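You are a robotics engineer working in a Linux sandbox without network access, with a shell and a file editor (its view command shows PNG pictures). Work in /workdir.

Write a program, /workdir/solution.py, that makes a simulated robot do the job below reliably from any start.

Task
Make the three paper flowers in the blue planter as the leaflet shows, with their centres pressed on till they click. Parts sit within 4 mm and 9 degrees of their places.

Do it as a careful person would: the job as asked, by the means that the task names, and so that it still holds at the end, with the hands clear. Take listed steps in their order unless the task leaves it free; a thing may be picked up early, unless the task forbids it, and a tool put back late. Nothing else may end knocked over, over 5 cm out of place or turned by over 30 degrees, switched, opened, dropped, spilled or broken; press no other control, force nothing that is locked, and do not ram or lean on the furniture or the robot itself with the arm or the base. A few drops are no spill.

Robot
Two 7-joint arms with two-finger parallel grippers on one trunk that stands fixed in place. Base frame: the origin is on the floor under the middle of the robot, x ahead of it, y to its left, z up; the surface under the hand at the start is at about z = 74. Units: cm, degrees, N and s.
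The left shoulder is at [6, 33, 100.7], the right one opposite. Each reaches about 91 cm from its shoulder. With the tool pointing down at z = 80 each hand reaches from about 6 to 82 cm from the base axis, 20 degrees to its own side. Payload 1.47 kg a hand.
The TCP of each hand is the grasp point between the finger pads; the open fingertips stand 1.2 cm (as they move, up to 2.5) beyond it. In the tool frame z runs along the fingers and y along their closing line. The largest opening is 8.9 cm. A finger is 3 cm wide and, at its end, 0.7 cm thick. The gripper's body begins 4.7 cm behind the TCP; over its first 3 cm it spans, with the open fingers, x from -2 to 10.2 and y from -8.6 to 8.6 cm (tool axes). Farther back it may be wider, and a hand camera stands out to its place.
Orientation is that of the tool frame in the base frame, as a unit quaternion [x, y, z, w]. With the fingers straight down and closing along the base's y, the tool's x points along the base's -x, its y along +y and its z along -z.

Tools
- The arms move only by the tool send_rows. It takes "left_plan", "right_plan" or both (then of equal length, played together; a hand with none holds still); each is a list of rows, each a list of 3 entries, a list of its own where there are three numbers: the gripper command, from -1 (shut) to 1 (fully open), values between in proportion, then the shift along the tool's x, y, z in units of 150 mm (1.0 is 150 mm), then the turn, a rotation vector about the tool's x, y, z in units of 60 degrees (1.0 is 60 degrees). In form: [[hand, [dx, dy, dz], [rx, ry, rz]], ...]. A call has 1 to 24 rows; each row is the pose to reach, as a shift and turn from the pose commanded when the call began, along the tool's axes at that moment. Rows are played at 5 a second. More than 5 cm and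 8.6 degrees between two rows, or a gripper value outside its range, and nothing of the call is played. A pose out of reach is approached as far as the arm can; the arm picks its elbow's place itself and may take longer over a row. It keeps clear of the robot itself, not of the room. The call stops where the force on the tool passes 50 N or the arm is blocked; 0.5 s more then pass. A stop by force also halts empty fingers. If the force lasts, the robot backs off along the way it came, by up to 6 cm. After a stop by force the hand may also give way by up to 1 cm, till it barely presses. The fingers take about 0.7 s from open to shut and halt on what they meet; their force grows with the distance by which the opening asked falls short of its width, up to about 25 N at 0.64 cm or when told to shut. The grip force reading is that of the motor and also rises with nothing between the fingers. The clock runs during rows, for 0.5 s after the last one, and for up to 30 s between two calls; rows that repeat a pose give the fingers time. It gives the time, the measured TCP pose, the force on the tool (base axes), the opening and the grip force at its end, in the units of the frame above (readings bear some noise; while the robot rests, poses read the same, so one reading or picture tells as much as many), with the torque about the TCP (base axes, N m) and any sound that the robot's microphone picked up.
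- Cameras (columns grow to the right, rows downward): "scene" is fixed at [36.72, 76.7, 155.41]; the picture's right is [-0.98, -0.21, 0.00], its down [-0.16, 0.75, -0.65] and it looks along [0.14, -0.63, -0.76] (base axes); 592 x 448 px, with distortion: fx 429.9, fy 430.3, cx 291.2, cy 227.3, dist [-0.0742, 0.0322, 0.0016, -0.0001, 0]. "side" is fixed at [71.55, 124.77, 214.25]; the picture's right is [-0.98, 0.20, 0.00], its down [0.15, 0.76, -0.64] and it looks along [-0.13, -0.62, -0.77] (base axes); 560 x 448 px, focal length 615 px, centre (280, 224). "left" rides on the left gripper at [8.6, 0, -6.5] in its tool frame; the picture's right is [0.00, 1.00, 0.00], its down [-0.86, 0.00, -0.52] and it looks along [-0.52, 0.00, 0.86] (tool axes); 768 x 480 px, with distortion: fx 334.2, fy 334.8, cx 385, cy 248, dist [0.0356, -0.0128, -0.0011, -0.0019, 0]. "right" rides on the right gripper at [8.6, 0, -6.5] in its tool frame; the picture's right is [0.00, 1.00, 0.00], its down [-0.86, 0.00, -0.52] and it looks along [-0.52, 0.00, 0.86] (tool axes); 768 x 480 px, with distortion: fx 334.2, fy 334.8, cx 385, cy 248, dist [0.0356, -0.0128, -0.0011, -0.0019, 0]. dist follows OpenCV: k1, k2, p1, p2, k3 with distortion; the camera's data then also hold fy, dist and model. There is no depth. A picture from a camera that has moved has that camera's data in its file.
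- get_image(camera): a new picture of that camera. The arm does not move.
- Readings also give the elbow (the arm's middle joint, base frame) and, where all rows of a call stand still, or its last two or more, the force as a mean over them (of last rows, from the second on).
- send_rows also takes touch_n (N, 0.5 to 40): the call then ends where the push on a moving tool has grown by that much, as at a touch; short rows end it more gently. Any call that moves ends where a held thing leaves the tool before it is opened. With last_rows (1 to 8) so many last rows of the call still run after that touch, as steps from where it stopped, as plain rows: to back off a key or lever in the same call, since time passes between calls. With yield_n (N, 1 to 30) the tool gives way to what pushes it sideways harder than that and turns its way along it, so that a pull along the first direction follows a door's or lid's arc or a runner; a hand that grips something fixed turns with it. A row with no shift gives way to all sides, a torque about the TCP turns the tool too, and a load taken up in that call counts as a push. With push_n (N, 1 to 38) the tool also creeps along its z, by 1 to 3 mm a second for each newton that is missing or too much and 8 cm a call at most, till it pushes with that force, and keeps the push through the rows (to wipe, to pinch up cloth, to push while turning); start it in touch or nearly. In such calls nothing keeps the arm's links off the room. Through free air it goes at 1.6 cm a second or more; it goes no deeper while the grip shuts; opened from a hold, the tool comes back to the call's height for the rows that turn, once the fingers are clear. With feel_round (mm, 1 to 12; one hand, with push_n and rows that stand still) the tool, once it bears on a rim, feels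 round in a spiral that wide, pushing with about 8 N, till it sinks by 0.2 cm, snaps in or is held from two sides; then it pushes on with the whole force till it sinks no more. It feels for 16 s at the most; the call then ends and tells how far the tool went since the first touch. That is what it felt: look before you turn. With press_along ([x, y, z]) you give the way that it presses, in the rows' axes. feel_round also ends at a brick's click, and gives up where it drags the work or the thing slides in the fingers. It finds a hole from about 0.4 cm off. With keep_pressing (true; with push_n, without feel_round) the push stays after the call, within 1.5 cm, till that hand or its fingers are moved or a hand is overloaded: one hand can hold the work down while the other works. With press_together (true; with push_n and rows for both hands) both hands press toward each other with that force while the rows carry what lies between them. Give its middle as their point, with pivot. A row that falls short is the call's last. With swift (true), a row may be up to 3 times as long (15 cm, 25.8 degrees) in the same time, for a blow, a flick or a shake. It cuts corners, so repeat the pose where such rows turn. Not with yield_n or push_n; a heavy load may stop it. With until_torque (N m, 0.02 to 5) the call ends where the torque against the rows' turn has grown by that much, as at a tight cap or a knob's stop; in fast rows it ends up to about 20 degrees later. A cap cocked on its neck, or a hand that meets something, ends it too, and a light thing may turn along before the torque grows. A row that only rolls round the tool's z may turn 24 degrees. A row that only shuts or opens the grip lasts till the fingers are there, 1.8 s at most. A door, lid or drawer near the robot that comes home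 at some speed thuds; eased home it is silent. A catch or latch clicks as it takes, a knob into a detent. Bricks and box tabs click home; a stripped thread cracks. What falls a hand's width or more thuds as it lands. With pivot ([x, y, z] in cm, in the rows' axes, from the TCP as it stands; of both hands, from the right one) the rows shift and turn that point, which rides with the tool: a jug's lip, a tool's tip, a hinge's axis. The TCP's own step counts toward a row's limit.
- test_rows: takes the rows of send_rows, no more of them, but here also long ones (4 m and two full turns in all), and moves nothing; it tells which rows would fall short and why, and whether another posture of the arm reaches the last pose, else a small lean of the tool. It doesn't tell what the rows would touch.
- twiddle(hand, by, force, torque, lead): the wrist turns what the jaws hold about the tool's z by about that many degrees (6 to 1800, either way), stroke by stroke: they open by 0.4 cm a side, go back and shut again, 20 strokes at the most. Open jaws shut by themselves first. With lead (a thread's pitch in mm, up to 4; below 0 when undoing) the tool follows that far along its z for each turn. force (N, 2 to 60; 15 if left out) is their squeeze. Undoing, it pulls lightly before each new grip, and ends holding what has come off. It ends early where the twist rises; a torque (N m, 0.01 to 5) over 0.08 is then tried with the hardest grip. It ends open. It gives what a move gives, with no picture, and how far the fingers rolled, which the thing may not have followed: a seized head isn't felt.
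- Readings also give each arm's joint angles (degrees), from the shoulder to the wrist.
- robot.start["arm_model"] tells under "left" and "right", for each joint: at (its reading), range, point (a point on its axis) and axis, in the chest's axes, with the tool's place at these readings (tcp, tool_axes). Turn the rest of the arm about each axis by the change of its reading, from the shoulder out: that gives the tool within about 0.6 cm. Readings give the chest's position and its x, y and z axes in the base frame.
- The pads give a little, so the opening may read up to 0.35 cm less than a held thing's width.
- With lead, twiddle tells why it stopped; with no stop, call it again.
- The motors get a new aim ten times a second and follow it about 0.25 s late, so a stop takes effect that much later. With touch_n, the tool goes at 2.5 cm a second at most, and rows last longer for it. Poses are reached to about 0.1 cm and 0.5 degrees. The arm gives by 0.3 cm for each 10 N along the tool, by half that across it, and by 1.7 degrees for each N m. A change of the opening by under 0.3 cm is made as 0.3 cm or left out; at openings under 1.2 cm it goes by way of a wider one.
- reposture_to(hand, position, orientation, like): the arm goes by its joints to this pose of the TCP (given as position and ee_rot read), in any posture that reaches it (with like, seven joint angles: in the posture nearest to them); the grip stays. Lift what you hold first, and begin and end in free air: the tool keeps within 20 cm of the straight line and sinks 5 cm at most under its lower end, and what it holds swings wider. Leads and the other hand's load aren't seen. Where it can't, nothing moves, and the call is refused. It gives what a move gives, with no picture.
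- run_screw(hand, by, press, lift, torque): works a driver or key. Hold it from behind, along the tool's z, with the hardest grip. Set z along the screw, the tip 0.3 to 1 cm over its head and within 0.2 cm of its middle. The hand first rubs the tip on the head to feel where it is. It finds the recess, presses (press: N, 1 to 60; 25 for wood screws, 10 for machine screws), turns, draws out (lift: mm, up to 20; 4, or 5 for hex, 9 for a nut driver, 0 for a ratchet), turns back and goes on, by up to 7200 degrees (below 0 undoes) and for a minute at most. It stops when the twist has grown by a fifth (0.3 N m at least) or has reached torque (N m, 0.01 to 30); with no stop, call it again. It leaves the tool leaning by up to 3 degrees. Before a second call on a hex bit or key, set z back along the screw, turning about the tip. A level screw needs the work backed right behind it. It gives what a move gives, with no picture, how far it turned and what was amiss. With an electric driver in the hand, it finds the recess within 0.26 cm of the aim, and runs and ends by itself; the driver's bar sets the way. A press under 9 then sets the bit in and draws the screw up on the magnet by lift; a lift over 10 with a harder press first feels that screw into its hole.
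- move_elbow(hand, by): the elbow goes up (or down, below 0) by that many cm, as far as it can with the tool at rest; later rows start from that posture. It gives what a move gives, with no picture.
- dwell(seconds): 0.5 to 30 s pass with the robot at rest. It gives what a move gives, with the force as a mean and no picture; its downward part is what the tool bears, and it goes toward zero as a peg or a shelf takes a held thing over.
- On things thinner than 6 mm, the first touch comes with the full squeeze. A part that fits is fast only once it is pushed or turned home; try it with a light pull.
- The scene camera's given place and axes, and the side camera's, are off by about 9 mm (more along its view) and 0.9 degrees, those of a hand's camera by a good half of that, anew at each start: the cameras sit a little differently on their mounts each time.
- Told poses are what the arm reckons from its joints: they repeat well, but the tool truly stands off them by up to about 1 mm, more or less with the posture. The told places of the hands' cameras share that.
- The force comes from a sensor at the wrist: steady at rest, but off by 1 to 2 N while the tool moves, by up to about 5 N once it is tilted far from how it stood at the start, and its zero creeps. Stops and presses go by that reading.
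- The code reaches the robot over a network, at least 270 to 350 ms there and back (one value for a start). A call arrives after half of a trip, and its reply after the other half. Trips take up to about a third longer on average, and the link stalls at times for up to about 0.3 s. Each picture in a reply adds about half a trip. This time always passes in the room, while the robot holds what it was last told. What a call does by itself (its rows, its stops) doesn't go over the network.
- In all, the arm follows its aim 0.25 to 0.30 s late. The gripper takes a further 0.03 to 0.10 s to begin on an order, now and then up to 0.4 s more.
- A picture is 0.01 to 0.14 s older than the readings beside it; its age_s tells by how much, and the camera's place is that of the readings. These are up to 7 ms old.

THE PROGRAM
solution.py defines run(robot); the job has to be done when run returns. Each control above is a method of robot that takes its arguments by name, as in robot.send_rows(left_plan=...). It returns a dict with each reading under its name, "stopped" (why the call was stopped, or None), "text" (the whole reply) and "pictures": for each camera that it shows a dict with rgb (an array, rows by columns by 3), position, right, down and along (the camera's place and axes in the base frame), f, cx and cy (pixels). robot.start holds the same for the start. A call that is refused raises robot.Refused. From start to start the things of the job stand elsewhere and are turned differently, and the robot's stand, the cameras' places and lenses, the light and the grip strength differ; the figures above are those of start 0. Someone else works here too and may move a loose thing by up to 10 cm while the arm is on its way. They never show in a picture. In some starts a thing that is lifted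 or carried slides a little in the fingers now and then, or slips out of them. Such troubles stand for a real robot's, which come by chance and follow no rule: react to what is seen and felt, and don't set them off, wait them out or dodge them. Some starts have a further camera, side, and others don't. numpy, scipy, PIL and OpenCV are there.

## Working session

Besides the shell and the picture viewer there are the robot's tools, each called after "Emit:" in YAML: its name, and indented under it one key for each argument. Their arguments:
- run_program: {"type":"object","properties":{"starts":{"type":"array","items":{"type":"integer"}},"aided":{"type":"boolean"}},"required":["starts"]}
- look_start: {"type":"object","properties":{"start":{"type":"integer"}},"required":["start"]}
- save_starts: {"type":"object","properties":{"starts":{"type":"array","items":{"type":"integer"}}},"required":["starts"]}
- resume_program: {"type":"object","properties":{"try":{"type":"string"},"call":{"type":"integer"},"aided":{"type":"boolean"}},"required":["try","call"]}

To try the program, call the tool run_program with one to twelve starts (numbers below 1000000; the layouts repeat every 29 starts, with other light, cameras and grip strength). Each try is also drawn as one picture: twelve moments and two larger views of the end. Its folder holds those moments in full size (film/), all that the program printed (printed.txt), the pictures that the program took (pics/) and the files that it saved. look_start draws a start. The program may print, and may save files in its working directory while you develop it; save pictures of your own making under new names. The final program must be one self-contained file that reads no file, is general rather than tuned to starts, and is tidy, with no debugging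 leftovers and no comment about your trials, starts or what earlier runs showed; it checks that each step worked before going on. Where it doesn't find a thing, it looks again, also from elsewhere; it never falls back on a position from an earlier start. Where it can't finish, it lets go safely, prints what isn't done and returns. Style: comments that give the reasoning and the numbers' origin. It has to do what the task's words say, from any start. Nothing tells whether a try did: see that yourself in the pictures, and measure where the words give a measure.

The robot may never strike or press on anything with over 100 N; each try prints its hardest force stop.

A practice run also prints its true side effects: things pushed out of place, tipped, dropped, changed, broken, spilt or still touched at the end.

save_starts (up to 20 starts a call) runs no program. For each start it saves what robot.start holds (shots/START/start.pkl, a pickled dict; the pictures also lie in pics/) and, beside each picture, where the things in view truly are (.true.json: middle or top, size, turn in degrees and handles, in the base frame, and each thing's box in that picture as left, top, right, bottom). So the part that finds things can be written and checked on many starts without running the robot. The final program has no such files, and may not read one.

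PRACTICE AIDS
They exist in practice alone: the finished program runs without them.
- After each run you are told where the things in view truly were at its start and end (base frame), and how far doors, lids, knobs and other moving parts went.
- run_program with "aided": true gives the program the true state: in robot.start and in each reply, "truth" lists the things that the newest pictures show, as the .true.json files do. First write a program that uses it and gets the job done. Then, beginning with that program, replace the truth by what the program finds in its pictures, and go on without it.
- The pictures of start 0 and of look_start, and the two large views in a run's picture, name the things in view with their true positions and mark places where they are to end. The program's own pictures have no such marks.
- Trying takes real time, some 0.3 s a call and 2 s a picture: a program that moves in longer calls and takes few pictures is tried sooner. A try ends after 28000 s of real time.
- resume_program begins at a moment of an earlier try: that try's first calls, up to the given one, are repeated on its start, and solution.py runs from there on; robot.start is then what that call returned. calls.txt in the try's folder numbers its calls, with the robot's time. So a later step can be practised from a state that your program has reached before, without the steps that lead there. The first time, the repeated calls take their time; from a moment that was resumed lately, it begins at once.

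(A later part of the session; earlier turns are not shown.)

```bash
cd /workdir/w; wc -l src/*.py; cat mk.sh; cat dev_tail.py; cat ed.py; cat lg.sh tr.sh
```

```text
  116 src/a_base.py
  136 src/b_parts.py
  292 src/c_vision.py
  166 src/d_arm.py
  167 src/e_motion.py
  376 src/f_bench.py
  214 src/g_grasp.py
  376 src/h_job.py
 1843 total
#!/bin/bash
# mk.sh [run upto]: dev build
cd /workdir/w; cat src/*.py dev_tail.py > ../solution.py
if [ -n "$1" ]; then echo "REPLAY = ('$1', $2)" >> ../solution.py; fi
python -m py_compile ../solution.py


# ---- dev only
import pickle, time, traceback, os, glob
np.set_printoptions(precision=2, suppress=True, linewidth=170)
REPLAY = None
JOINTS = lambda kw: next((np.round(r[kw.get('hand', 'left') + '_joint angles']) for n, k, r in ROBOT.log[::-1] if n != 'get_image'), '')
class Done(BaseException): pass
class Rec:
    """records replies"""
    def __init__(s, robot, n=0, start=None):
        s._r = robot; s.log = []; s.n = s.n0 = n; s.start = start or robot.start; s.snaps = []; s.rooms = []
        s.Refused = robot.Refused if robot else type('Refused', (Exception,), {})
    def __getattr__(s, name):
        def g(**kw):
            if s._r is None: raise Done()
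            s.n += 1
            try: r = getattr(s._r, name)(**kw)
            except s.Refused as e:
                s.n -= 1; print('   [%d] REFUSED' % s.n, name, str(e)[:200], np.round(kw.get('like', 0)), JOINTS(kw)); raise
            q = dict(r)
            if r.get('pictures'): q['pictures'] = {c: {k: v for k, v in p.items() if k != 'rgb'} for c, p in r['pictures'].items()}
            s.log.append((name, kw, q))
            odd = [l for l in r['text'].split('\n') if l and not l.startswith(('left_', 'right_', 'chest', 'clock', 'truth', 'stopped'))]
            if odd and name != 'get_image' and any('leant' in l or 'heard' in l or 'short' in l for l in odd): print('   [%d]' % s.n, name, [l[:130] for l in odd][:3])
            if r.get('stopped') and 'as much as was asked' not in r['stopped']: print('   [%d] STOP' % s.n, name, r['stopped'][:150])
            return r
        return g
    def save(s):
        pickle.dump(dict(start=s.start, log=s.log, n0=s.n0, snaps=s.snaps, rooms=s.rooms, base=REPLAY), open('rec.pkl', 'wb'))
KINDS = {k.name: k for k in (PLANTER, SOCKET, HOLE, SHORT, TALL, LEAF, LARGE, SMALL, CENTRE)}
def _td(t): return copy.deepcopy(dict(vars(t), kind=t.kind.name))
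def _dt(d):
    t = Thing(KINDS[d['kind']], d['colour'], d['pose']); vars(t).update(copy.deepcopy(d), kind=t.kind, pose=rigid(d['pose'])); return t
def snap(b, what, thing=None, views=(), **more):
    ix = lambda t: next((i for i, u in enumerate(b.things) if u is t), None)
    if not ROBOT.rooms or ROBOT.rooms[-1] is not b.room: ROBOT.rooms.append(b.room)
    ROBOT.snaps.append(dict(what=what, n=ROBOT.n, things=[_td(t) for t in b.things], planter=_td(b.planter), room=len(ROBOT.rooms) - 1,
        readings={k: v for k, v in b.arms[0].readings.items() if k not in ('pictures', 'arm_model')},
        arms=[copy.deepcopy(dict({k: v for k, v in vars(a).items() if k not in ('robot', 'readings', 'view', 'load')}, load=ix(a.load))) for a in b.arms],
        thing=None if thing is None else ix(thing) if ix(thing) is not None else _td(thing),
        views=[(getattr(v, 'n', 0), v.arm.name, v.gap, ix(v.load), v.hold) for v in views], more=copy.deepcopy(more)))
def restore(R, S, robot):
    b = Job(robot); b.things = [_dt(d) for d in S['things']]; b.room = R['rooms'][S['room']]
    b.planter = b.things[0] if b.things else _dt(S['planter']); b.arms[0].readings.update(S['readings'])
    for a, d in zip(b.arms, S['arms']):
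        lim = a.limits; vars(a).update(d); a.limits = lim; a.hold = a.hold if a.hold is None else rigid(a.hold); a.grasped = a.hold if a.grasped is None else a.grasped; a.load = None if d['load'] is None else b.things[d['load']]
    A = {a.name: a for a in b.arms}; views = []
    for n, name, gap, load, hold in S['views']:
        v = View(rgb(R['log'][n - R['n0'] - 1][2]['pictures'][name]) if n else R['start']['pictures'][name], A[name]); v.n = n
        v.gap, v.load, v.hold = gap, None if load is None else b.things[load], hold; views.append(v)
    t = S['thing']
    return b, None if t is None else b.things[t] if isinstance(t, int) else _dt(t), views
_vinit = View.__init__
def _vi(self, *a):
    _vinit(self, *a); self.n = ROBOT.n
View.__init__ = _vi
def before(cls, name, pre):
    f = getattr(cls, name)
    def g(self, *a, **k):
        pre(self, *a, **k); return f(self, *a, **k)
    setattr(cls, name, g)
before(Bench, 'refine', lambda b, t, views, spread, joint=None: snap(b, 'refine', t, views, spread=spread, joint=joint))
before(Bench, 'find_parts', lambda b, views: snap(b, 'find_parts', None, views))
before(Bench, 'map_room', lambda b, views: snap(b, 'map_room', None, views))
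before(Bench, 'calibrate', lambda b, arm, views: snap(b, 'calibrate', None, views, arm=arm.name))
before(Job, 'add', lambda b, *a: snap(b, 'add'))
before(Job, 'press', lambda b, *a: snap(b, 'add'))
before(Job, 'fetch', lambda b, t, along, g: snap(b, 'fetch', t, along=along))
before(Job, 'mount', lambda b, arm, along, k: snap(b, 'mount', arm.load, along=along))
def load_rec(d):
    d = glob.glob(f'/workdir/runs/{d}')[0]; R = pickle.load(open(d + '/rec.pkl', 'rb'))
    files = [f for f in sorted(glob.glob(d + '/pics/*.png'), key=lambda f: int(os.path.basename(f).split('_')[0])) if not os.path.basename(f).startswith('000_')]
    k = len(files) - sum(len(r.get('pictures') or {}) for _, _, r in R['log'])
    for name, kw, r in R['log']:
        if isinstance(r, dict) and r.get('pictures'):
            for c, p in r['pictures'].items():
                if 'file' not in p: p['file'] = files[k]; assert c in files[k]; k += 1
    return R
def rgb(p):
    if 'rgb' not in p: p['rgb'] = cv2.imread(p['file'])[:, :, ::-1].copy()
    return p
TN = {'planter': 'flower planter', 'large ring': 'large petal ring', 'small ring': 'small petal ring', 'centre': 'flower centre'}
def cmp(t, T):
    c = [u for u in T or [] if u['name'] == TN.get(t.kind.name, t.kind.name)]
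    s = f"{str(t):17} {t.pose[:3,3].round(2)} y{heading(t.pose[:,0]):.0f} t{t.tilt:.0f} mf {getattr(t,'misfit',0):.2f}"
    if not c: return s
    m = apply(t.pose, UP * c[0]['size'][2] / 2); u = min(c, key=lambda u: norm(m - u['centre']))
    dy = wrap(heading(t.pose[:, 0]) - u['yaw'], 360 / t.kind.folds) if t.kind.folds else 0
    return s + f" | err {m-u['centre']} yaw {dy:.0f} tilt {u['tilt']}"
def trace(cls, name, after):
    f = getattr(cls, name)
    def g(self, *a, **k):
        r = f(self, *a, **k)
        s = after(self, r, *a, **k)
        if s: print('[%d] %s: %s' % (ROBOT.n, name, s))
        return r
    setattr(cls, name, g)
TR = lambda b: b.arms[0].readings.get('truth')
SURVEYED = [False]
def _survey(b, r):
    SURVEYED[0] = True
    return '\n' + '\n'.join('     ' + cmp(t, TR(b)) for t in b.things if t.kind is not SOCKET) + f'\n room {len(b.room)} clock {b.arms[0].readings["clock"]}'
trace(Bench, 'survey', _survey)
trace(Bench, 'calibrate', lambda b, r, arm, views: f'{arm.name} {r} n {len(views)} mount {arm.mount[:3,3]} {turn_of(arm.mount)} off {arm.offset[2]:.2f} {cmp(b.planter, TR(b))}')
trace(Bench, 'refine', lambda b, r, t, views, *a: SURVEYED[0] and f'{len(views)}v {"" if r else "FAILED "}{cmp(t, TR(b))}')
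trace(Planner, 'choose', lambda b, r, t, *a: f'{t} {t.middle[:2].round(0)} cost {r[0]:.1f} {r[1].name} {r[2:4]} {r.berth is not None}')
trace(Job, 'take', lambda b, r, t, arm, yaw, pitch: f'gap {arm.gap} above plan {arm.pose[2,3]-grasp_pose(t,yaw,pitch)[2,3]:.2f} F {arm.force}')
trace(Job, 'check_hold', lambda b, r, arm, *a: f'waist {apply(arm.hold, waist(arm.load.kind))} lean {lean(arm.hold):.1f} roll {np.degrees(arm.hold[1,2]):.1f} gap {arm.gap}')
trace(Job, 'find_way_in', lambda b, r, arm, along, *a: f'entry {r[0]} less hole {(r[0]-b.hole(along))[:2]} axis {r[1]}')
trace(Job, 'slide', lambda b, r, arm, start, axis, depth: f'gone {r:.2f}/{depth:.2f} F {arm.force}')
trace(Job, 'inspect', lambda b, r, arm, t, *a: f'{t} errors {np.array(b.errors(t))} clock {arm.readings["clock"]} cpu {time.process_time():.0f}\n')
trace(Job, 'press', lambda b, r, along: f'clicked {b.flower(along)[-1].clicked}')
trace(Job, 'lay_down', lambda b, r, arm: 'done')
trace(Job, 'fell_home', lambda b, r, *a: str(r))
trace(Bench, 'follow_planter', lambda b, r, *a: f'{r} {cmp(b.planter, TR(b))}')
trace(Bench, 'make_out', lambda b, r, t, views: SURVEYED[0] and f'{r} {cmp(t, TR(b))}')
before(Job, 'adjust', lambda b, t: (snap(b, 'add'), print('Adjusting', t, np.array(b.errors(t)))))
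before(Bench, 'make_out', lambda b, t, views: snap(b, 'make_out', t, views))
before(Job, 'move_aside', lambda b, t: (snap(b, 'add'), print('Aside', t, t.middle)))
COUNT = collections.Counter()
def _add(b, kind, colour, along):
    COUNT[kind, along] += 1
    if COUNT[kind, along] > 7: raise Done()
before(Job, 'add', _add)
_run = run
def run(robot):
    global ROBOT, Job
    ROBOT = Rec(robot)
    if REPLAY:
        R = load_rec(REPLAY[0]); S = [S for S in R['snaps'] if S['n'] == REPLAY[1] and S['what'] in ('add', 'mount', 'fetch')][0]
        ROBOT = Rec(robot, S['n'], R['start']); job = restore(R, S, ROBOT)[0]; job.arms[0].readings.update(robot.start)
        job.survey = lambda: None; SURVEYED[0] = True; Job = lambda robot: job
    import sys, io; out = sys.stdout; sys.stdout = io.StringIO()
    try: _run(ROBOT)
    except Done: print('cut short')
    except Exception: traceback.print_exc(file=__import__('sys').stdout)
    print('calls', ROBOT.n, 'cpu %.0f' % time.process_time())
    ROBOT.save(); text = sys.stdout.getvalue(); sys.stdout = out; open('log.txt', 'w').write(text)
    print('\n'.join(l[:75] for l in text.split('\n') if l.startswith(('Trying', 'Aside', 'Adjust', 'Cannot', 'The ', 'Giving', 'Not done', 'Done', 'cut', 'calls', 'Traceback')))[-400:])
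def sub(f,a,b,n=1):
    f='/workdir/w/src/'+f if '/' not in f and not f.startswith('dev') else f
    s=open(f).read(); assert a in s,(f,a); open(f,'w').write(s.replace(a,b,n))
def cut(f,a,b,new):
    f='/workdir/w/src/'+f; s=open(f).read(); i=s.index(a); j=s.index(b,i+1); open(f,'w').write(s[:i]+new+s[j:])
#!/bin/bash
# lg.sh RUN FROM TO : log lines between call numbers
awk -v a=$2 -v b=$3 'match($0,/^ *\[([0-9]+)\]/){n=substr($0,index($0,"[")+1)+0} n>=a && n<=b && NF' /workdir/runs/$1*/log.txt | sed 's/green //; s/refine: //; s/  */ /g' | cut -c1-${4:-150}
#!/bin/bash
# tr.sh RUN [before] [after] [max]: context of each trouble
grep -v '^$' /workdir/runs/$1*/log.txt | grep -v "allow a turn" | sed 's/green //; s/refine: //; s/  */ /g; s/ pair//; s/ ring//' | grep -B${2:-5} -A${3:-1} -m${4:-9} "^Trying\|^Adjust\|^The \|^Traceback" | cut -c1-135
```

```bash
cd /workdir/w; cat src/a_base.py src/b_parts.py
```

```text
"""Make three paper flowers in the blue planter.

The hand cameras are calibrated on the planter's holes. Parts are found by colour and
located by fitting their outlines to several pictures. Each is taken by its hub with the
corners of the finger pads, the hand leaning so that its camera looks down the hub, and is
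lowered on to its stem by sight and touch. Every step is checked before the next.

Units are cm, degrees and N. A pose is a 4x4 matrix in the base frame.
"""
import collections
import copy
import functools
import itertools

import cv2
import numpy as np
from scipy import ndimage
from scipy.optimize import least_squares
from scipy.spatial.transform import Rotation


class Trouble(Exception):
    """A step went wrong, or cannot be done from the present state."""


# ---------------------------------------------------------------- geometry

UP = np.array([0.0, 0.0, 1.0])
norm = np.linalg.norm


def rotation(vector):
    return cv2.Rodrigues(np.radians(np.asarray(vector, float)))[0]


def turn_of(matrix):
    return np.degrees(Rotation.from_matrix(matrix[:3, :3]).as_rotvec())


def frame(point=(0, 0, 0), axes=None):
    pose = np.eye(4)
    pose[:3, 3] = point
    if axes is not None:
        pose[:3, :3] = axes
    return pose


def rigid(pose):
    """The pose with its axes made square again, so that rounding errors cannot grow."""
    return frame(pose[:3, 3], Rotation.from_matrix(pose[:3, :3]).as_matrix())


def inverse(pose):
    return frame(-pose[:3, 3] @ pose[:3, :3], pose[:3, :3].T)


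def apply(pose, points):
    return np.asarray(points, float) @ pose[:3, :3].T + pose[:3, 3]


def shifted(pose, vector):
    return frame(pose[:3, 3] + vector, pose[:3, :3])


def spin(angle):
    return frame(axes=rotation(UP * angle))


def heading(vector):
    return np.degrees(np.arctan2(vector[1], vector[0]))


def angle_between(a, b):
    return np.degrees(np.arctan2(norm(np.cross(a, b)), np.dot(a, b)))


def wrap(angle, period=360.0):
    return (angle + period / 2) % period - period / 2


def tipped(axis):
    """The shortest rotation that takes z to this axis."""
    about = np.cross(UP, axis)
    about = about / norm(about) if norm(about) > 1e-6 else np.array([1.0, 0, 0])
    return rotation(about * angle_between(UP, axis))


def leaning(yaw, pitch):
    """Tool axes. At pitch 0 the fingers point down; at yaw 0 the camera is on the robot's side.
    A pitch below 0 leans the hand away from the camera, which then rides over the fingertips."""
    return rotation([0, 0, yaw]) @ rotation([0, 180 - pitch, 0])


def between(start, end, part):
    turn = turn_of(inverse(start) @ end)
    return frame(start[:3, 3] * (1 - part) + end[:3, 3] * part, start[:3, :3] @ rotation(turn * part))


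def circle(radius, z, count=20):
    angles = np.arange(count) * 2 * np.pi / count
    return np.column_stack([radius * np.cos(angles), radius * np.sin(angles), np.full(count, z)])


def lathe(*profile):
    """Points of a round solid, from (radius, height) pairs."""
    return np.vstack([circle(radius, z) for radius, z in profile])


def grid(*ranges):
    return np.stack(np.meshgrid(*ranges, indexing="ij"), -1)


def corners(low, high):
    return grid(*zip(low, high)).reshape(-1, 3).astype(float)


# ---------------------------------------------------------------- the things of the job

TABLE = 74.0
BOARD = 0.8                      # thickness of the boards that some parts lie on
PLANTER_SIZE = (24.0, 5.4, 4.7)
HOLES = (-8.8, 8.8, 0.0)         # along the planter; the ends first, as the tall flower overhangs them
HOLE_DEPTH = 3.5
SOCKET_HEIGHT = 2.8              # the stems wait in wooden sockets
COLLAR = 5.25                    # a stem's foot to the top of its collar
TIP = 3.1                        # length of the thin wooden tip over the green shaft


class Kind:
    """A shape, as measured in calibrated close-ups. Its frame is at its foot, z along its axis.
    The outlines are convex solids and thin sheets; folds is its symmetry, 0 if it is round."""

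    def __init__(self, name, solids, sheets=(), radius=0.0, bore=0.0, folds=0):
        self.name, self.radius, self.bore, self.folds = name, radius, bore, folds
        outlines = list(solids) + list(sheets)
        self.points = np.vstack(outlines)
        self.cuts = np.cumsum([len(outline) for outline in outlines])[:-1]
        self.solids = len(solids)
        self.height = max(solid[:, 2].max() for solid in solids)
        self.span = norm(self.points[:, :2], axis=1).max()
        self.middle = np.array([0, 0, (self.points[:, 2].min() + self.height) / 2])
        self.cloud = np.vstack([solid[::4] for solid in solids] + [sheet[::3] for sheet in sheets])
        self.marks = self.cloud                 # the points that a picture of it should show
        self.core = None                        # a piece that is left out when it is compared with a picture
        self.blank, self.blank_side = None, 0   # a piece of another colour, seen from above (1) or below (-1)

    def above(self, depth):
        """What shows of this shape when it stands so deep in a hole."""
        shape = copy.copy(self)
        shape.points = np.maximum(self.points, [-np.inf, -np.inf, depth])
        return shape


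def petalled(name, radius, height, bore, folds, profile, cup):
    """A hub with petals. A petal's profile lists radius, half width and height; its sides curl up."""
    r, half, z = np.array(profile).T
    side = np.column_stack([r, half, z + cup * half ** 2])
    petal = np.vstack([side, side[::-1] * [1, -1, 1]])
    petals = [apply(spin(360 * i / folds), petal) for i in range(folds)]
    kind = Kind(name, [lathe((radius, 0), (radius, height))], petals, radius, bore, folds)
    kind.core = Kind("hub", [lathe((radius - 0.1, 0.2), (radius - 0.1, height))])   # bore, peg and shaded side
    kind.marks = kind.cloud[norm(kind.cloud[:, :2], axis=1) > kind.span / 2]
    return kind


def stem_kind(name, length):
    """Only the green of a stem is drawn, as its tip has the colour of the table."""
    shaft = lathe((0.52, 0), (0.52, length - TIP))
    collar = lathe((0.52, COLLAR - 0.65), (0.9, COLLAR - 0.2), (0.9, COLLAR))
    kind = Kind(name, [shaft, collar], radius=0.52)
    kind.height = length
    kind.blank, kind.blank_side = Kind("tip", [lathe((0.29, length - TIP), (0.29, length))]), 1
    kind.cloud = np.vstack([circle(0.3 if z > length - TIP else 0.52, z, 4) for z in np.arange(length, 0, -1.1)]
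                           + [circle(0.9, COLLAR, 6)])
    kind.marks = lathe((0.7, length - TIP), (0.7, length - TIP - 1.5))
    return kind


def planter_kind():
    length, width, height = PLANTER_SIZE
    kind = Kind("planter", [corners((-length / 2, -width / 2, 0), (length / 2, width / 2, height))], folds=2)
    kind.cloud = grid(np.linspace(-length / 2, length / 2, 21), [-width / 2, 0, width / 2],
                      np.linspace(1, height, 4)).reshape(-1, 3)
    return kind


PLANTER = planter_kind()
HOLE = Kind("hole", [circle(0.9, 0)])
SOCKET = Kind("socket", [lathe((1.6, 0), (1.6, SOCKET_HEIGHT))])
SHORT, TALL = stem_kind("short stem", 13.6), stem_kind("tall stem", 17.6)
LEAF = petalled("leaf pair", 0.92, 1.33, 0.62, 2, cup=-0.03, profile=[
    (0.9, 0.3, 0.2), (1.2, 0.55, 0.24), (1.6, 0.87, 0.36), (2.0, 1.06, 0.5), (2.4, 1.12, 0.64),
    (3.0, 0.92, 0.88), (3.5, 0.5, 1.13), (3.97, 0.01, 1.38)])
LARGE = petalled("large ring", 0.8, 1.1, 0.35, 8, cup=-0.04, profile=[
    (0.8, 0.33, 0.2), (1.6, 0.7, 0.4), (2.3, 1.06, 0.66), (2.7, 1.04, 0.84), (3.1, 0.93, 1.03),
    (3.5, 0.62, 1.28), (3.79, 0.08, 1.48)])
SMALL = petalled("small ring", 0.8, 1.3, 0.35, 6, cup=-0.04, profile=[
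    (0.8, 0.2, 0.12), (1.2, 0.5, 0.27), (1.6, 0.78, 0.47), (1.97, 0.89, 0.7), (2.27, 0.79, 0.88),
    (2.53, 0.49, 1.06), (2.67, 0.05, 1.2)])
CENTRE = Kind("centre", [lathe((1.04, 0), (1.04, 1.03), (0.72, 1.55))], radius=1.04, bore=0.33)
CENTRE.blank, CENTRE.blank_side = Kind("bore", [circle(CENTRE.bore, 0)]), -1
STEMS = (SHORT, TALL)


class Thing:
    def __init__(self, kind, colour, pose):
        self.kind, self.colour, self.pose = kind, colour, pose
        self.flower = None    # the hole of the planter that it is mounted over
        self.sunk = 0.0       # how much of its height is out of sight
        self.failed = []      # the tool axes with which it could not be taken
        self.misfit = 1.0     # how badly its last fit agreed with the pictures
        self.clicked = False  # whether it has been heard to snap on

    def __str__(self):
        return f"{self.colour} {self.kind.name}"

    @property
    def shape(self):
        return self.kind.above(self.sunk) if self.sunk else self.kind

    @property
    def top(self):
        return apply(self.pose, self.kind.points)[:, 2].max()

    @property
    def middle(self):
        return apply(self.pose, self.kind.middle)

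    @property
    def cloud(self):
        return apply(self.pose, self.kind.cloud)

    @property
    def tilt(self):
        return angle_between(self.pose[:3, 2], UP)


def fingertip(gap):
    """How far the fingertips stand beyond the TCP. Each finger swings on 5.5 cm links."""
    return np.sqrt(5.5 ** 2 - (gap / 2 - 0.9) ** 2) - 3.0


def finger_boxes(gap):
    """The finger on the +y side as boxes in the tool frame: pad, back plate, and links."""
    tip, y = fingertip(gap), gap / 2
    return [((-1.5, y, tip - 3.9), (1.5, y + 0.7, tip)),
            ((-0.9, y, tip - 3.9), (0.9, y + 1.4, tip - 0.9)),
            ((-1.5, y, tip - 5.3), (1.5, y + 2.2, tip - 3.6)),
            ((-1.5, y, tip - 6.5), (1.5, y + 3.6, tip - 4.9)),
            ((-1.5, 0, -9.0), (1.5, max(6.3, y + 4.2), tip - 6.0))]
```

```bash
cd /workdir/w; cat src/h_job.py
```

```text
# ---------------------------------------------------------------- the job

# How far a part in the fingers may be off: along the jaws, across them and along its axis, and about these.
FIRM = np.array([0.1, 0.08, 0.04, 0.2, 0.3, 3.0])
SLID = np.array([0.5, 0.3, 0.3, 1, 6, 16.0])
PLANTED = np.array([0.15, 0.15, 0.15, 2, 2, 6.0])   # a stem may lean in its hole by 2.6 degrees
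# From this depth on a part is past the last rim that it can land on, and falls home if it is let go.
THREADED = {SHORT: 0.7, TALL: 0.7, LEAF: TIP + 0.7, LARGE: 0.7, SMALL: 0.7, CENTRE: 0.3}
TOUCH = 3.0
# Where to try when a part lands on a rim: a sunflower spiral, as a bore takes its stem from only 0.6 mm off.
PECKS = [apply(spin(137.5 * i), (0.05 * np.sqrt(i), 0, 0)) for i in range(15)]


class Job(Planner):

    def check_hold(self, arm):
        """See that the load is still in the fingers, and measure how it sits there. One picture tells
        little of a tilt, so the part counts as sitting as it was grasped unless it has plainly slid."""
        self.check_grip(arm)
        thing, view = arm.load, arm.look()
        believed, jaws = view.tool @ arm.grasped, view.tool[:3, 1]
        across = np.cross(jaws, believed[:3, 2]) / norm(np.cross(jaws, believed[:3, 2]))
        axes = np.column_stack([across, np.cross(believed[:3, 2], across), believed[:3, 2]])
        joint = frame(apply(believed, waist(thing.kind)), axes)
        # A stem can slide a long way through the fingers, down to its tip.
        slides = range(6) if thing.kind in STEMS else () if thing.kind is CENTRE else (0,)
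        guesses = [(0, FIRM)] + [(slid, SLID) for slid in slides]
        best = np.inf
        for slid, spread in guesses:
            thing.pose = believed @ frame(-UP * slid)
            if best > 0.05 and self.refine(thing, [view], spread, joint) and thing.misfit < best - 0.05:
                best, arm.hold = thing.misfit, inverse(view.tool) @ thing.pose
                arm.grasped = arm.grasped if spread is FIRM else arm.hold
        thing.pose = arm.pose @ arm.hold
        if best == np.inf:
            raise Trouble(f"the {thing} is not seen in the fingers")

    def rise(self, arm, height, step=1.0):
        """Go straight up, as far as the arm reaches."""
        for part in (1, 0.75, 0.5, 0.25):
            if arm.solve(shifted(arm.pose, UP * height * part)) is not None:
                return arm.move(shifted(arm.pose, UP * height * part), step)

    def let_go(self, arm, height):
        thing, arm.load = arm.load, None
        arm.grip(opening_for(thing.kind))
        self.rise(arm, height)

    def take(self, thing, arm, yaw, pitch):
        """Go down on a part that has just been located, and shut the fingers on it."""
        kind, pose = thing.kind, grasp_pose(thing, yaw, pitch)
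        over = self.headroom(thing, pose)
        self.travel(arm, shifted(pose, UP * over))
        before = thing.middle
        if not self.refine(thing, [arm.look()], np.array([0.3, 0.3, 0.02, 0.3, 0.3, 1.0]), frame(before)) \
                or norm(thing.middle - before) > 0.5:
            raise Trouble(f"the {thing} is no longer where it was")
        pose = grasp_pose(thing, yaw, pitch)
        arm.move(shifted(pose, UP * (over - 0.5)))
        if not arm.line(shifted(pose, UP * 1.3), 0.4, touch_n=TOUCH)["stopped"]:
            arm.line(pose, 0.1, touch_n=2.0)
        # The pads must overlap the hub by 1.5 mm at least.
        if arm.pose[2, 3] - pose[2, 3] < (1.0 if kind in STEMS else kind.height - PINCH[kind] - 0.15):
            arm.grip(0)
            if abs(arm.gap - 2 * kind.radius) < 0.3:
                arm.load = thing
                arm.hold = arm.grasped = squared(kind, inverse(arm.pose) @ thing.pose)
                return
            arm.grip(opening_for(kind))
        arm.move(shifted(pose, UP * over), 1.0)
        raise Trouble(f"the fingers did not get hold of the {thing}")

    def fetch(self, thing, along, grasp):
        """Look closely at a part and pick it up. Returns the grasp that was used."""
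        try:
            for _ in range(3):
                before, planned = thing.pose, grasp
                grasp.arm.grip(opening_for(thing.kind))
                views = self.stereo(grasp.arm, thing, leaning(grasp.yaw, 0))
                found = self.locate(thing, views)
                if not thing.sunk and (thing.misfit > 0.1 or thing.kind is CENTRE):   # it may lie another way up
                    found = self.make_out(thing, views)
                if not found:
                    self.forget(thing)
                    self.find_parts(views)
                    raise Trouble(f"the {thing} is no longer where it was")
                grasp = self.choose(thing, along, [grasp.arm] if norm(thing.pose - before) < 0.5 else None)
                if grasp.arm is planned.arm and abs(wrap(grasp.yaw - planned.yaw)) < 50:
                    break
            self.take(thing, grasp.arm, grasp.yaw, grasp.pitch)
        except Trouble:
            thing.failed.append(leaning(grasp.yaw, grasp.pitch))
            raise
        sunk, thing.sunk, thing.failed = thing.sunk, 0.0, []
        self.rise(grasp.arm, sunk + 3.0, 0.6)
        self.check_hold(grasp.arm)
        return grasp

    def lay_down(self, arm):
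        """Put the load on the table by touch, as it may hang lower than it is thought to."""
        thing, pose = arm.load, self.clearing(arm)
        self.travel(arm, shifted(pose, 5 * UP))
        if not arm.line(shifted(pose, 1.2 * UP), 0.3, touch_n=TOUCH)["stopped"]:
            arm.line(shifted(pose, -0.3 * UP), 0.1, touch_n=2.0)
        self.let_go(arm, 7)
        views = self.stereo(arm, thing, pose[:3, :3])
        if not self.make_out(thing, views):
            self.forget(thing)
            self.find_parts(views)

    def pivot(self, along):
        """The point about which a stem leans in its hole."""
        return self.hole(along) - UP * HOLE_DEPTH / 2

    def measure(self, thing, views):
        """Fit a mounted part, on its seat or else at the height where it was last known."""
        before, seat, fits = thing.pose, self.seat(thing.kind, thing.flower), []
        for height in [seat[2, 3]] + [before[2, 3]] * bool(before[2, 3] > seat[2, 3] + 0.5):
            thing.pose = frame((*seat[:2, 3], height)) @ spin(heading(before[:, 0]))
            if self.refine(thing, views, PLANTED, frame(self.pivot(thing.flower))):
                fits.append((thing.misfit, thing.pose))
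        thing.pose = min(fits, key=lambda found: found[0])[1] if fits else before
        return bool(fits)

    def find_way_in(self, arm, along, axes):
        """Measure a flower as it stands. Returns the point where the next part enters, and the stem's direction."""
        flower, hole = self.flower(along), self.hole(along)
        top = Thing(HOLE, "dark", frame(hole)) if not flower else flower[0] if flower[-1].kind is LEAF else flower[-1]
        views = self.stereo(arm, top, axes)
        if not flower:
            found = [find_hole(view, hole) for view in views]
            if all(point is not None for point in found):
                return np.mean(found, axis=0), UP
        elif self.measure(top, views):
            axis = top.pose[:3, 2] if top.kind in STEMS else top.middle - self.pivot(along)
            axis = axis / norm(axis)
            height = self.seat(flower[0].kind, along)[2, 3] + flower[0].kind.height
            return top.middle + axis * (height - top.middle[2]), axis
        if not self.follow_planter(arm) and flower:
            self.forget(top)
        raise Trouble(f"the {top} is not where it was")

    def slide(self, arm, start, axis, depth):
        """Lower the load along the stem's axis, gently where it may land. Returns how far below start it got."""
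        def gone():
            return (start[:3, 3] - arm.load.pose[:3, 3]) @ axis

        # It may land as it enters, on the shoulder below the tip, and on its seat.
        stages = [(0.5, 0.1, TOUCH), (depth - 0.7, 0.3, TOUCH), (depth + 0.3, 0.1, TOUCH)]
        if arm.load.kind is LEAF:   # a firmer push takes it over the shoulder's very edge
            stages[1:1] = [(TIP - 0.5, 0.3, TOUCH), (TIP + 0.8, 0.1, 2 * TOUCH)]
        arm.move(shifted(start, -axis * gone()) @ inverse(arm.hold), 0.3)
        for end, step, force in stages:
            if end > gone() + 0.05 and arm.line(shifted(start, -axis * end) @ inverse(arm.hold), step, touch_n=force)["stopped"]:
                break
        self.check_grip(arm)
        return gone()

    def insert(self, arm, start, axis, depth):
        """Feel the load down to its seat. Where it lands short, lift it a little and try beside."""
        arm.clicked = arm.load.clicked
        for offset in PECKS:
            if self.slide(arm, shifted(start, offset), axis, depth) > THREADED[arm.load.kind]:
                return True
            arm.move(shifted(arm.pose, 0.4 * axis), 0.2)
        arm.move(shifted(start, 2.5 * axis) @ inverse(arm.hold), 0.6)
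        return False

    def release(self, arm, along):
        """Leave the load on its flower."""
        thing = arm.load
        thing.flower, thing.clicked, thing.sunk = along, arm.clicked, HOLE_DEPTH * (thing.kind in STEMS)
        self.let_go(arm, self.headroom(thing, arm.pose))

    def mount(self, arm, along, known):
        """Bring the load over its flower, slide it on, and let go. False if it cannot be done in this hold.
        known is the way in, if this arm has measured it already."""
        thing, depth = arm.load, self.way_in(arm.load.kind, along)
        for way in (known, None):
            berths = list(self.berths(arm, thing, arm.hold, along))
            if not berths:
                return False
            seat = min(berths, key=lambda berth: berth[0])[1]
            entry, axis = way or self.find_way_in(arm, along, (seat @ inverse(arm.hold))[:3, :3])
            start = frame(entry, tipped(axis) @ seat[:3, :3])
            self.travel(arm, shifted(start, hover(thing.kind) * axis) @ inverse(arm.hold))
            self.check_hold(arm)
            arm.move(shifted(start, 0.8 * axis) @ inverse(arm.hold), 0.5)
            self.check_hold(arm)
            if self.insert(arm, start, axis, depth):
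                self.release(arm, along)
                return True
        return False

    def errors(self, thing):
        """How far a mounted part is over its seat, beside it, and turned from its place."""
        seat = self.seat(thing.kind, thing.flower)
        turn = wrap(heading(thing.pose[:, 0]) - heading(seat[:, 0]), 360 / thing.kind.folds) if thing.kind.folds else 0
        return thing.pose[2, 3] - seat[2, 3], norm(thing.pose[:2, 3] - seat[:2, 3]), turn

    def seated(self, thing, margin=1.0):
        """Whether a part is down to within the task's 4 mm, and turned right to within this share of its 9 degrees."""
        height, _, turn = self.errors(thing)
        return height < 0.4 and abs(turn) < 9 * margin

    def inspect(self, arm, thing, axes):
        """Look at a part on its flower."""
        if not self.measure(thing, self.stereo(arm, thing, axes)):
            self.forget(thing)
            raise Trouble(f"the {thing} is not on its flower")

    def fell_home(self, kind, colour, along):
        """Whether a lost part is on its flower after all, having slipped out over it."""
        seat = self.seat(kind, along)
        thing = Thing(kind, colour, seat)
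        thing.flower, thing.sunk = along, HOLE_DEPTH * (kind in STEMS)
        arm = self.nearest(seat[:3, 3])
        views, fits = self.stereo(arm, thing, leaning(self.far_side(arm, seat[:3, 3]), 0)), []
        heights = [0.0] + [self.way_in(kind, along) - TIP] * (kind is LEAF)   # a leaf pair may rest on the shoulder
        for height, turn in itertools.product(heights, np.arange(0, 360 / kind.folds, 15) if kind.folds else [0]):
            thing.pose = shifted(seat, UP * height) @ spin(turn)
            if self.refine(thing, views, PLANTED, frame(self.pivot(along))):
                fits.append((thing.misfit, thing.pose))
        if fits:
            thing.pose = min(fits, key=lambda found: found[0])[1]
            self.things.append(thing)
        return bool(fits)

    def nearest(self, point):
        return min(self.arms, key=lambda arm: norm(arm.shoulder - point) + 8 * (norm(arm.pose - self.home(arm)) < 1))

    def add(self, kind, colour, along):
        """Make one attempt at adding a part to a flower."""
        if self.missing(kind, colour) and self.fell_home(kind, colour, along):
            return
        self.search(kind, colour)
        loose = [thing for thing in self.things if (thing.kind, thing.colour, thing.flower) == (kind, colour, None)]
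        if not loose:
            raise Trouble(f"no {colour} {kind.name} is in sight")
        thing = min(loose, key=lambda thing: len(thing.failed) * 15 + thing.middle[0])
        # The flower is measured first, while nothing in the fingers hides it.
        planned = self.choose(thing, along)
        ways = {} if planned.berth is None else {planned.arm: self.find_way_in(planned.arm, along, planned.berth)}
        grasp = self.fetch(thing, along, planned)
        if grasp.berth is not None and self.mount(grasp.arm, along, ways.get(grasp.arm)):
            self.inspect(grasp.arm, thing, grasp.arm.pose[:3, :3])

    def adjust(self, thing):
        """Take hold of a part on its flower, lift it a little, turn it towards its place and lower it."""
        kind, along = thing.kind, thing.flower
        turn = np.clip(-self.errors(thing)[2], -30, 30)
        cloud = {arm: self.cloud(arm, self.flower(along)) for arm in self.arms}
        for _, arm, yaw, pitch in self.grasps(thing):
            poses = [shifted(grasp_pose(thing, yaw + turn, pitch), UP * rise) for rise in (0, self.way_in(kind, along) + 2)]
            if self.strain(arm, poses, opening_for(kind), cloud[arm], self.mates(thing)) < np.inf:
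                break
        else:
            raise Trouble(f"no way to take hold of the {thing} on its flower")
        arm.grip(opening_for(kind))
        self.inspect(arm, thing, leaning(yaw, 0))
        axis = thing.pose[:3, 2]
        start = frame(thing.pose[:3, 3] + axis * (self.way_in(kind, along) - self.errors(thing)[0]), thing.pose[:3, :3])
        start = start @ spin(np.clip(-self.errors(thing)[2], -30, 30))
        self.take(thing, arm, yaw, pitch)
        arm.move(shifted(arm.pose, 0.25 * axis), 0.1)
        thing.flower = None
        if self.insert(arm, start, axis, self.way_in(kind, along)):
            self.release(arm, along)
            self.inspect(arm, thing, arm.pose[:3, :3])

    def press(self, along):
        """Push a centre straight down with the shut fingertips, harder step by step, till it clicks.
        A stem has play in its hole, so the fingertips also draw the flower upright and keep it so."""
        centre = self.flower(along)[-1]
        options = []
        for arm, yaw in itertools.product(self.arms, range(0, 360, 15)):
            pose = frame(centre.middle + UP * (CENTRE.height / 2 + fingertip(0)), leaning(yaw, 0))
            cost = self.strain(arm, [pose, shifted(pose, 4 * UP)], 0, self.cloud(arm, self.flower(along)))
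            options.append((cost + norm(centre.middle - arm.shoulder) / 30 + (arm is not self.nearest(centre.middle)), arm, yaw))
        cost, arm, yaw = min(options, key=lambda option: option[0])
        if cost == np.inf:
            raise Trouble("no room to press the centre")
        arm.grip(0)
        self.find_way_in(arm, along, leaning(yaw, 0))
        pose = frame(apply(centre.pose, UP * CENTRE.height) + UP * fingertip(0), leaning(yaw, 0))
        self.travel(arm, shifted(pose, 3 * UP))
        arm.look()
        arm.move(shifted(pose, 0.8 * UP))
        arm.clicked = centre.clicked
        if arm.line(shifted(pose, -0.6 * UP), 0.1, touch_n=2.0)["stopped"]:
            upright, given = (self.hole(along) - arm.pose[:3, 3]) * [1, 1, 0], np.zeros(3)
            arm.send([shifted(arm.pose, upright * part) for part in (0, 0, 0.25, 0.5, 0.75, 1, 1)], push_n=4)
            for force in (8, 13, 18, 23, 28, 33, 38, 38):
                if arm.clicked:
                    break
                # The arm gives sideways under the push. Each step takes that back, and the last call undoes it.
                back = (self.hole(along) - arm.pose[:3, 3]) * [1.3, 1.3, 0]
                given += back
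                arm.send([shifted(arm.pose, back)] * 8, push_n=force)
            arm.send([shifted(arm.pose, -given * min(row / 4, 1)) for row in range(1, 9)], push_n=1)
        centre.clicked = arm.clicked
        arm.move(shifted(arm.pose, 4 * UP), 0.5)
        self.inspect(arm, centre, pose[:3, :3])

    def unload(self):
        for arm in self.arms:
            if arm.load and not self.dropped(arm):
                self.lay_down(arm)

    def move_aside(self, thing):
        self.fetch(thing, None, self.choose(thing, None))

    def tasks(self):
        """What is left to do, in the leaflet's order, as (action, its arguments, the tries allowed). Parts are
        set right while they are on top, and to well within the tolerance, as later steps may shift them a little."""
        for thing in self.things if len(self.flower(HOLES[-1])) == 0 else ():
            if thing.kind.bore and self.cramped(thing):
                yield self.move_aside, (thing,), 2
        for number, step in enumerate(STEPS):
            for along, (kind, colour) in zip(HOLES, step):
                flower = self.flower(along)
                if len(flower) == number:
                    yield self.add, (kind, colour, along), 12
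                elif len(flower) == number + 1 and not self.seated(flower[-1], 0.6):
                    yield self.adjust, (flower[-1],), 5
        for along in HOLES:
            flower = self.flower(along)
            if len(flower) == len(STEPS) and (not flower[-1].clicked or self.errors(flower[-1])[1] > 0.22):
                yield self.press, (along,), 4

    def make_flowers(self):
        self.survey()
        tries = collections.Counter()
        for _ in range(100):   # some twenty tasks, and room for repeats
            task = next((task for task in self.tasks() if tries[task] < task[2]), None)
            if task is None:
                return
            tries[task] += 1
            try:
                self.unload()
                task[0](*task[1])
                self.unload()
            except Trouble as trouble:
                print(f"Trying again: {trouble}.")

    def shortfalls(self):
        """Look at every part once more, and tell what is not as it should be."""
        for along, name in zip(HOLES, ("first end", "other end", "middle")):
            flower = self.flower(along)
            for kind, colour in [step[HOLES.index(along)] for step in STEPS[len(flower):]]:
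                yield f"the {name} flower lacks its {colour} {kind.name}"
            for thing in flower:
                if not self.seated(thing) or self.errors(thing)[1] > 0.4:
                    yield f"the {thing} of the {name} flower is out of place"
                elif thing.kind is CENTRE and not thing.clicked:
                    yield f"the centre of the {name} flower has not clicked"

    def stand_back(self):
        """Put down whatever is held, and take both hands away."""
        for action in [self.unload] + [functools.partial(self.park, arm) for arm in self.arms]:
            try:
                action()
            except Trouble as trouble:
                print(f"Cannot stand back fully: {trouble}.")


def run(robot):
    job = Job(robot)
    try:
        job.make_flowers()
    except Trouble as trouble:
        print(f"Giving up: {trouble}.")
    finally:
        job.stand_back()
    shortfalls = list(job.shortfalls())
    print("Not done: " + "; ".join(shortfalls) + "." if shortfalls else "Done: the three flowers are made.")
```

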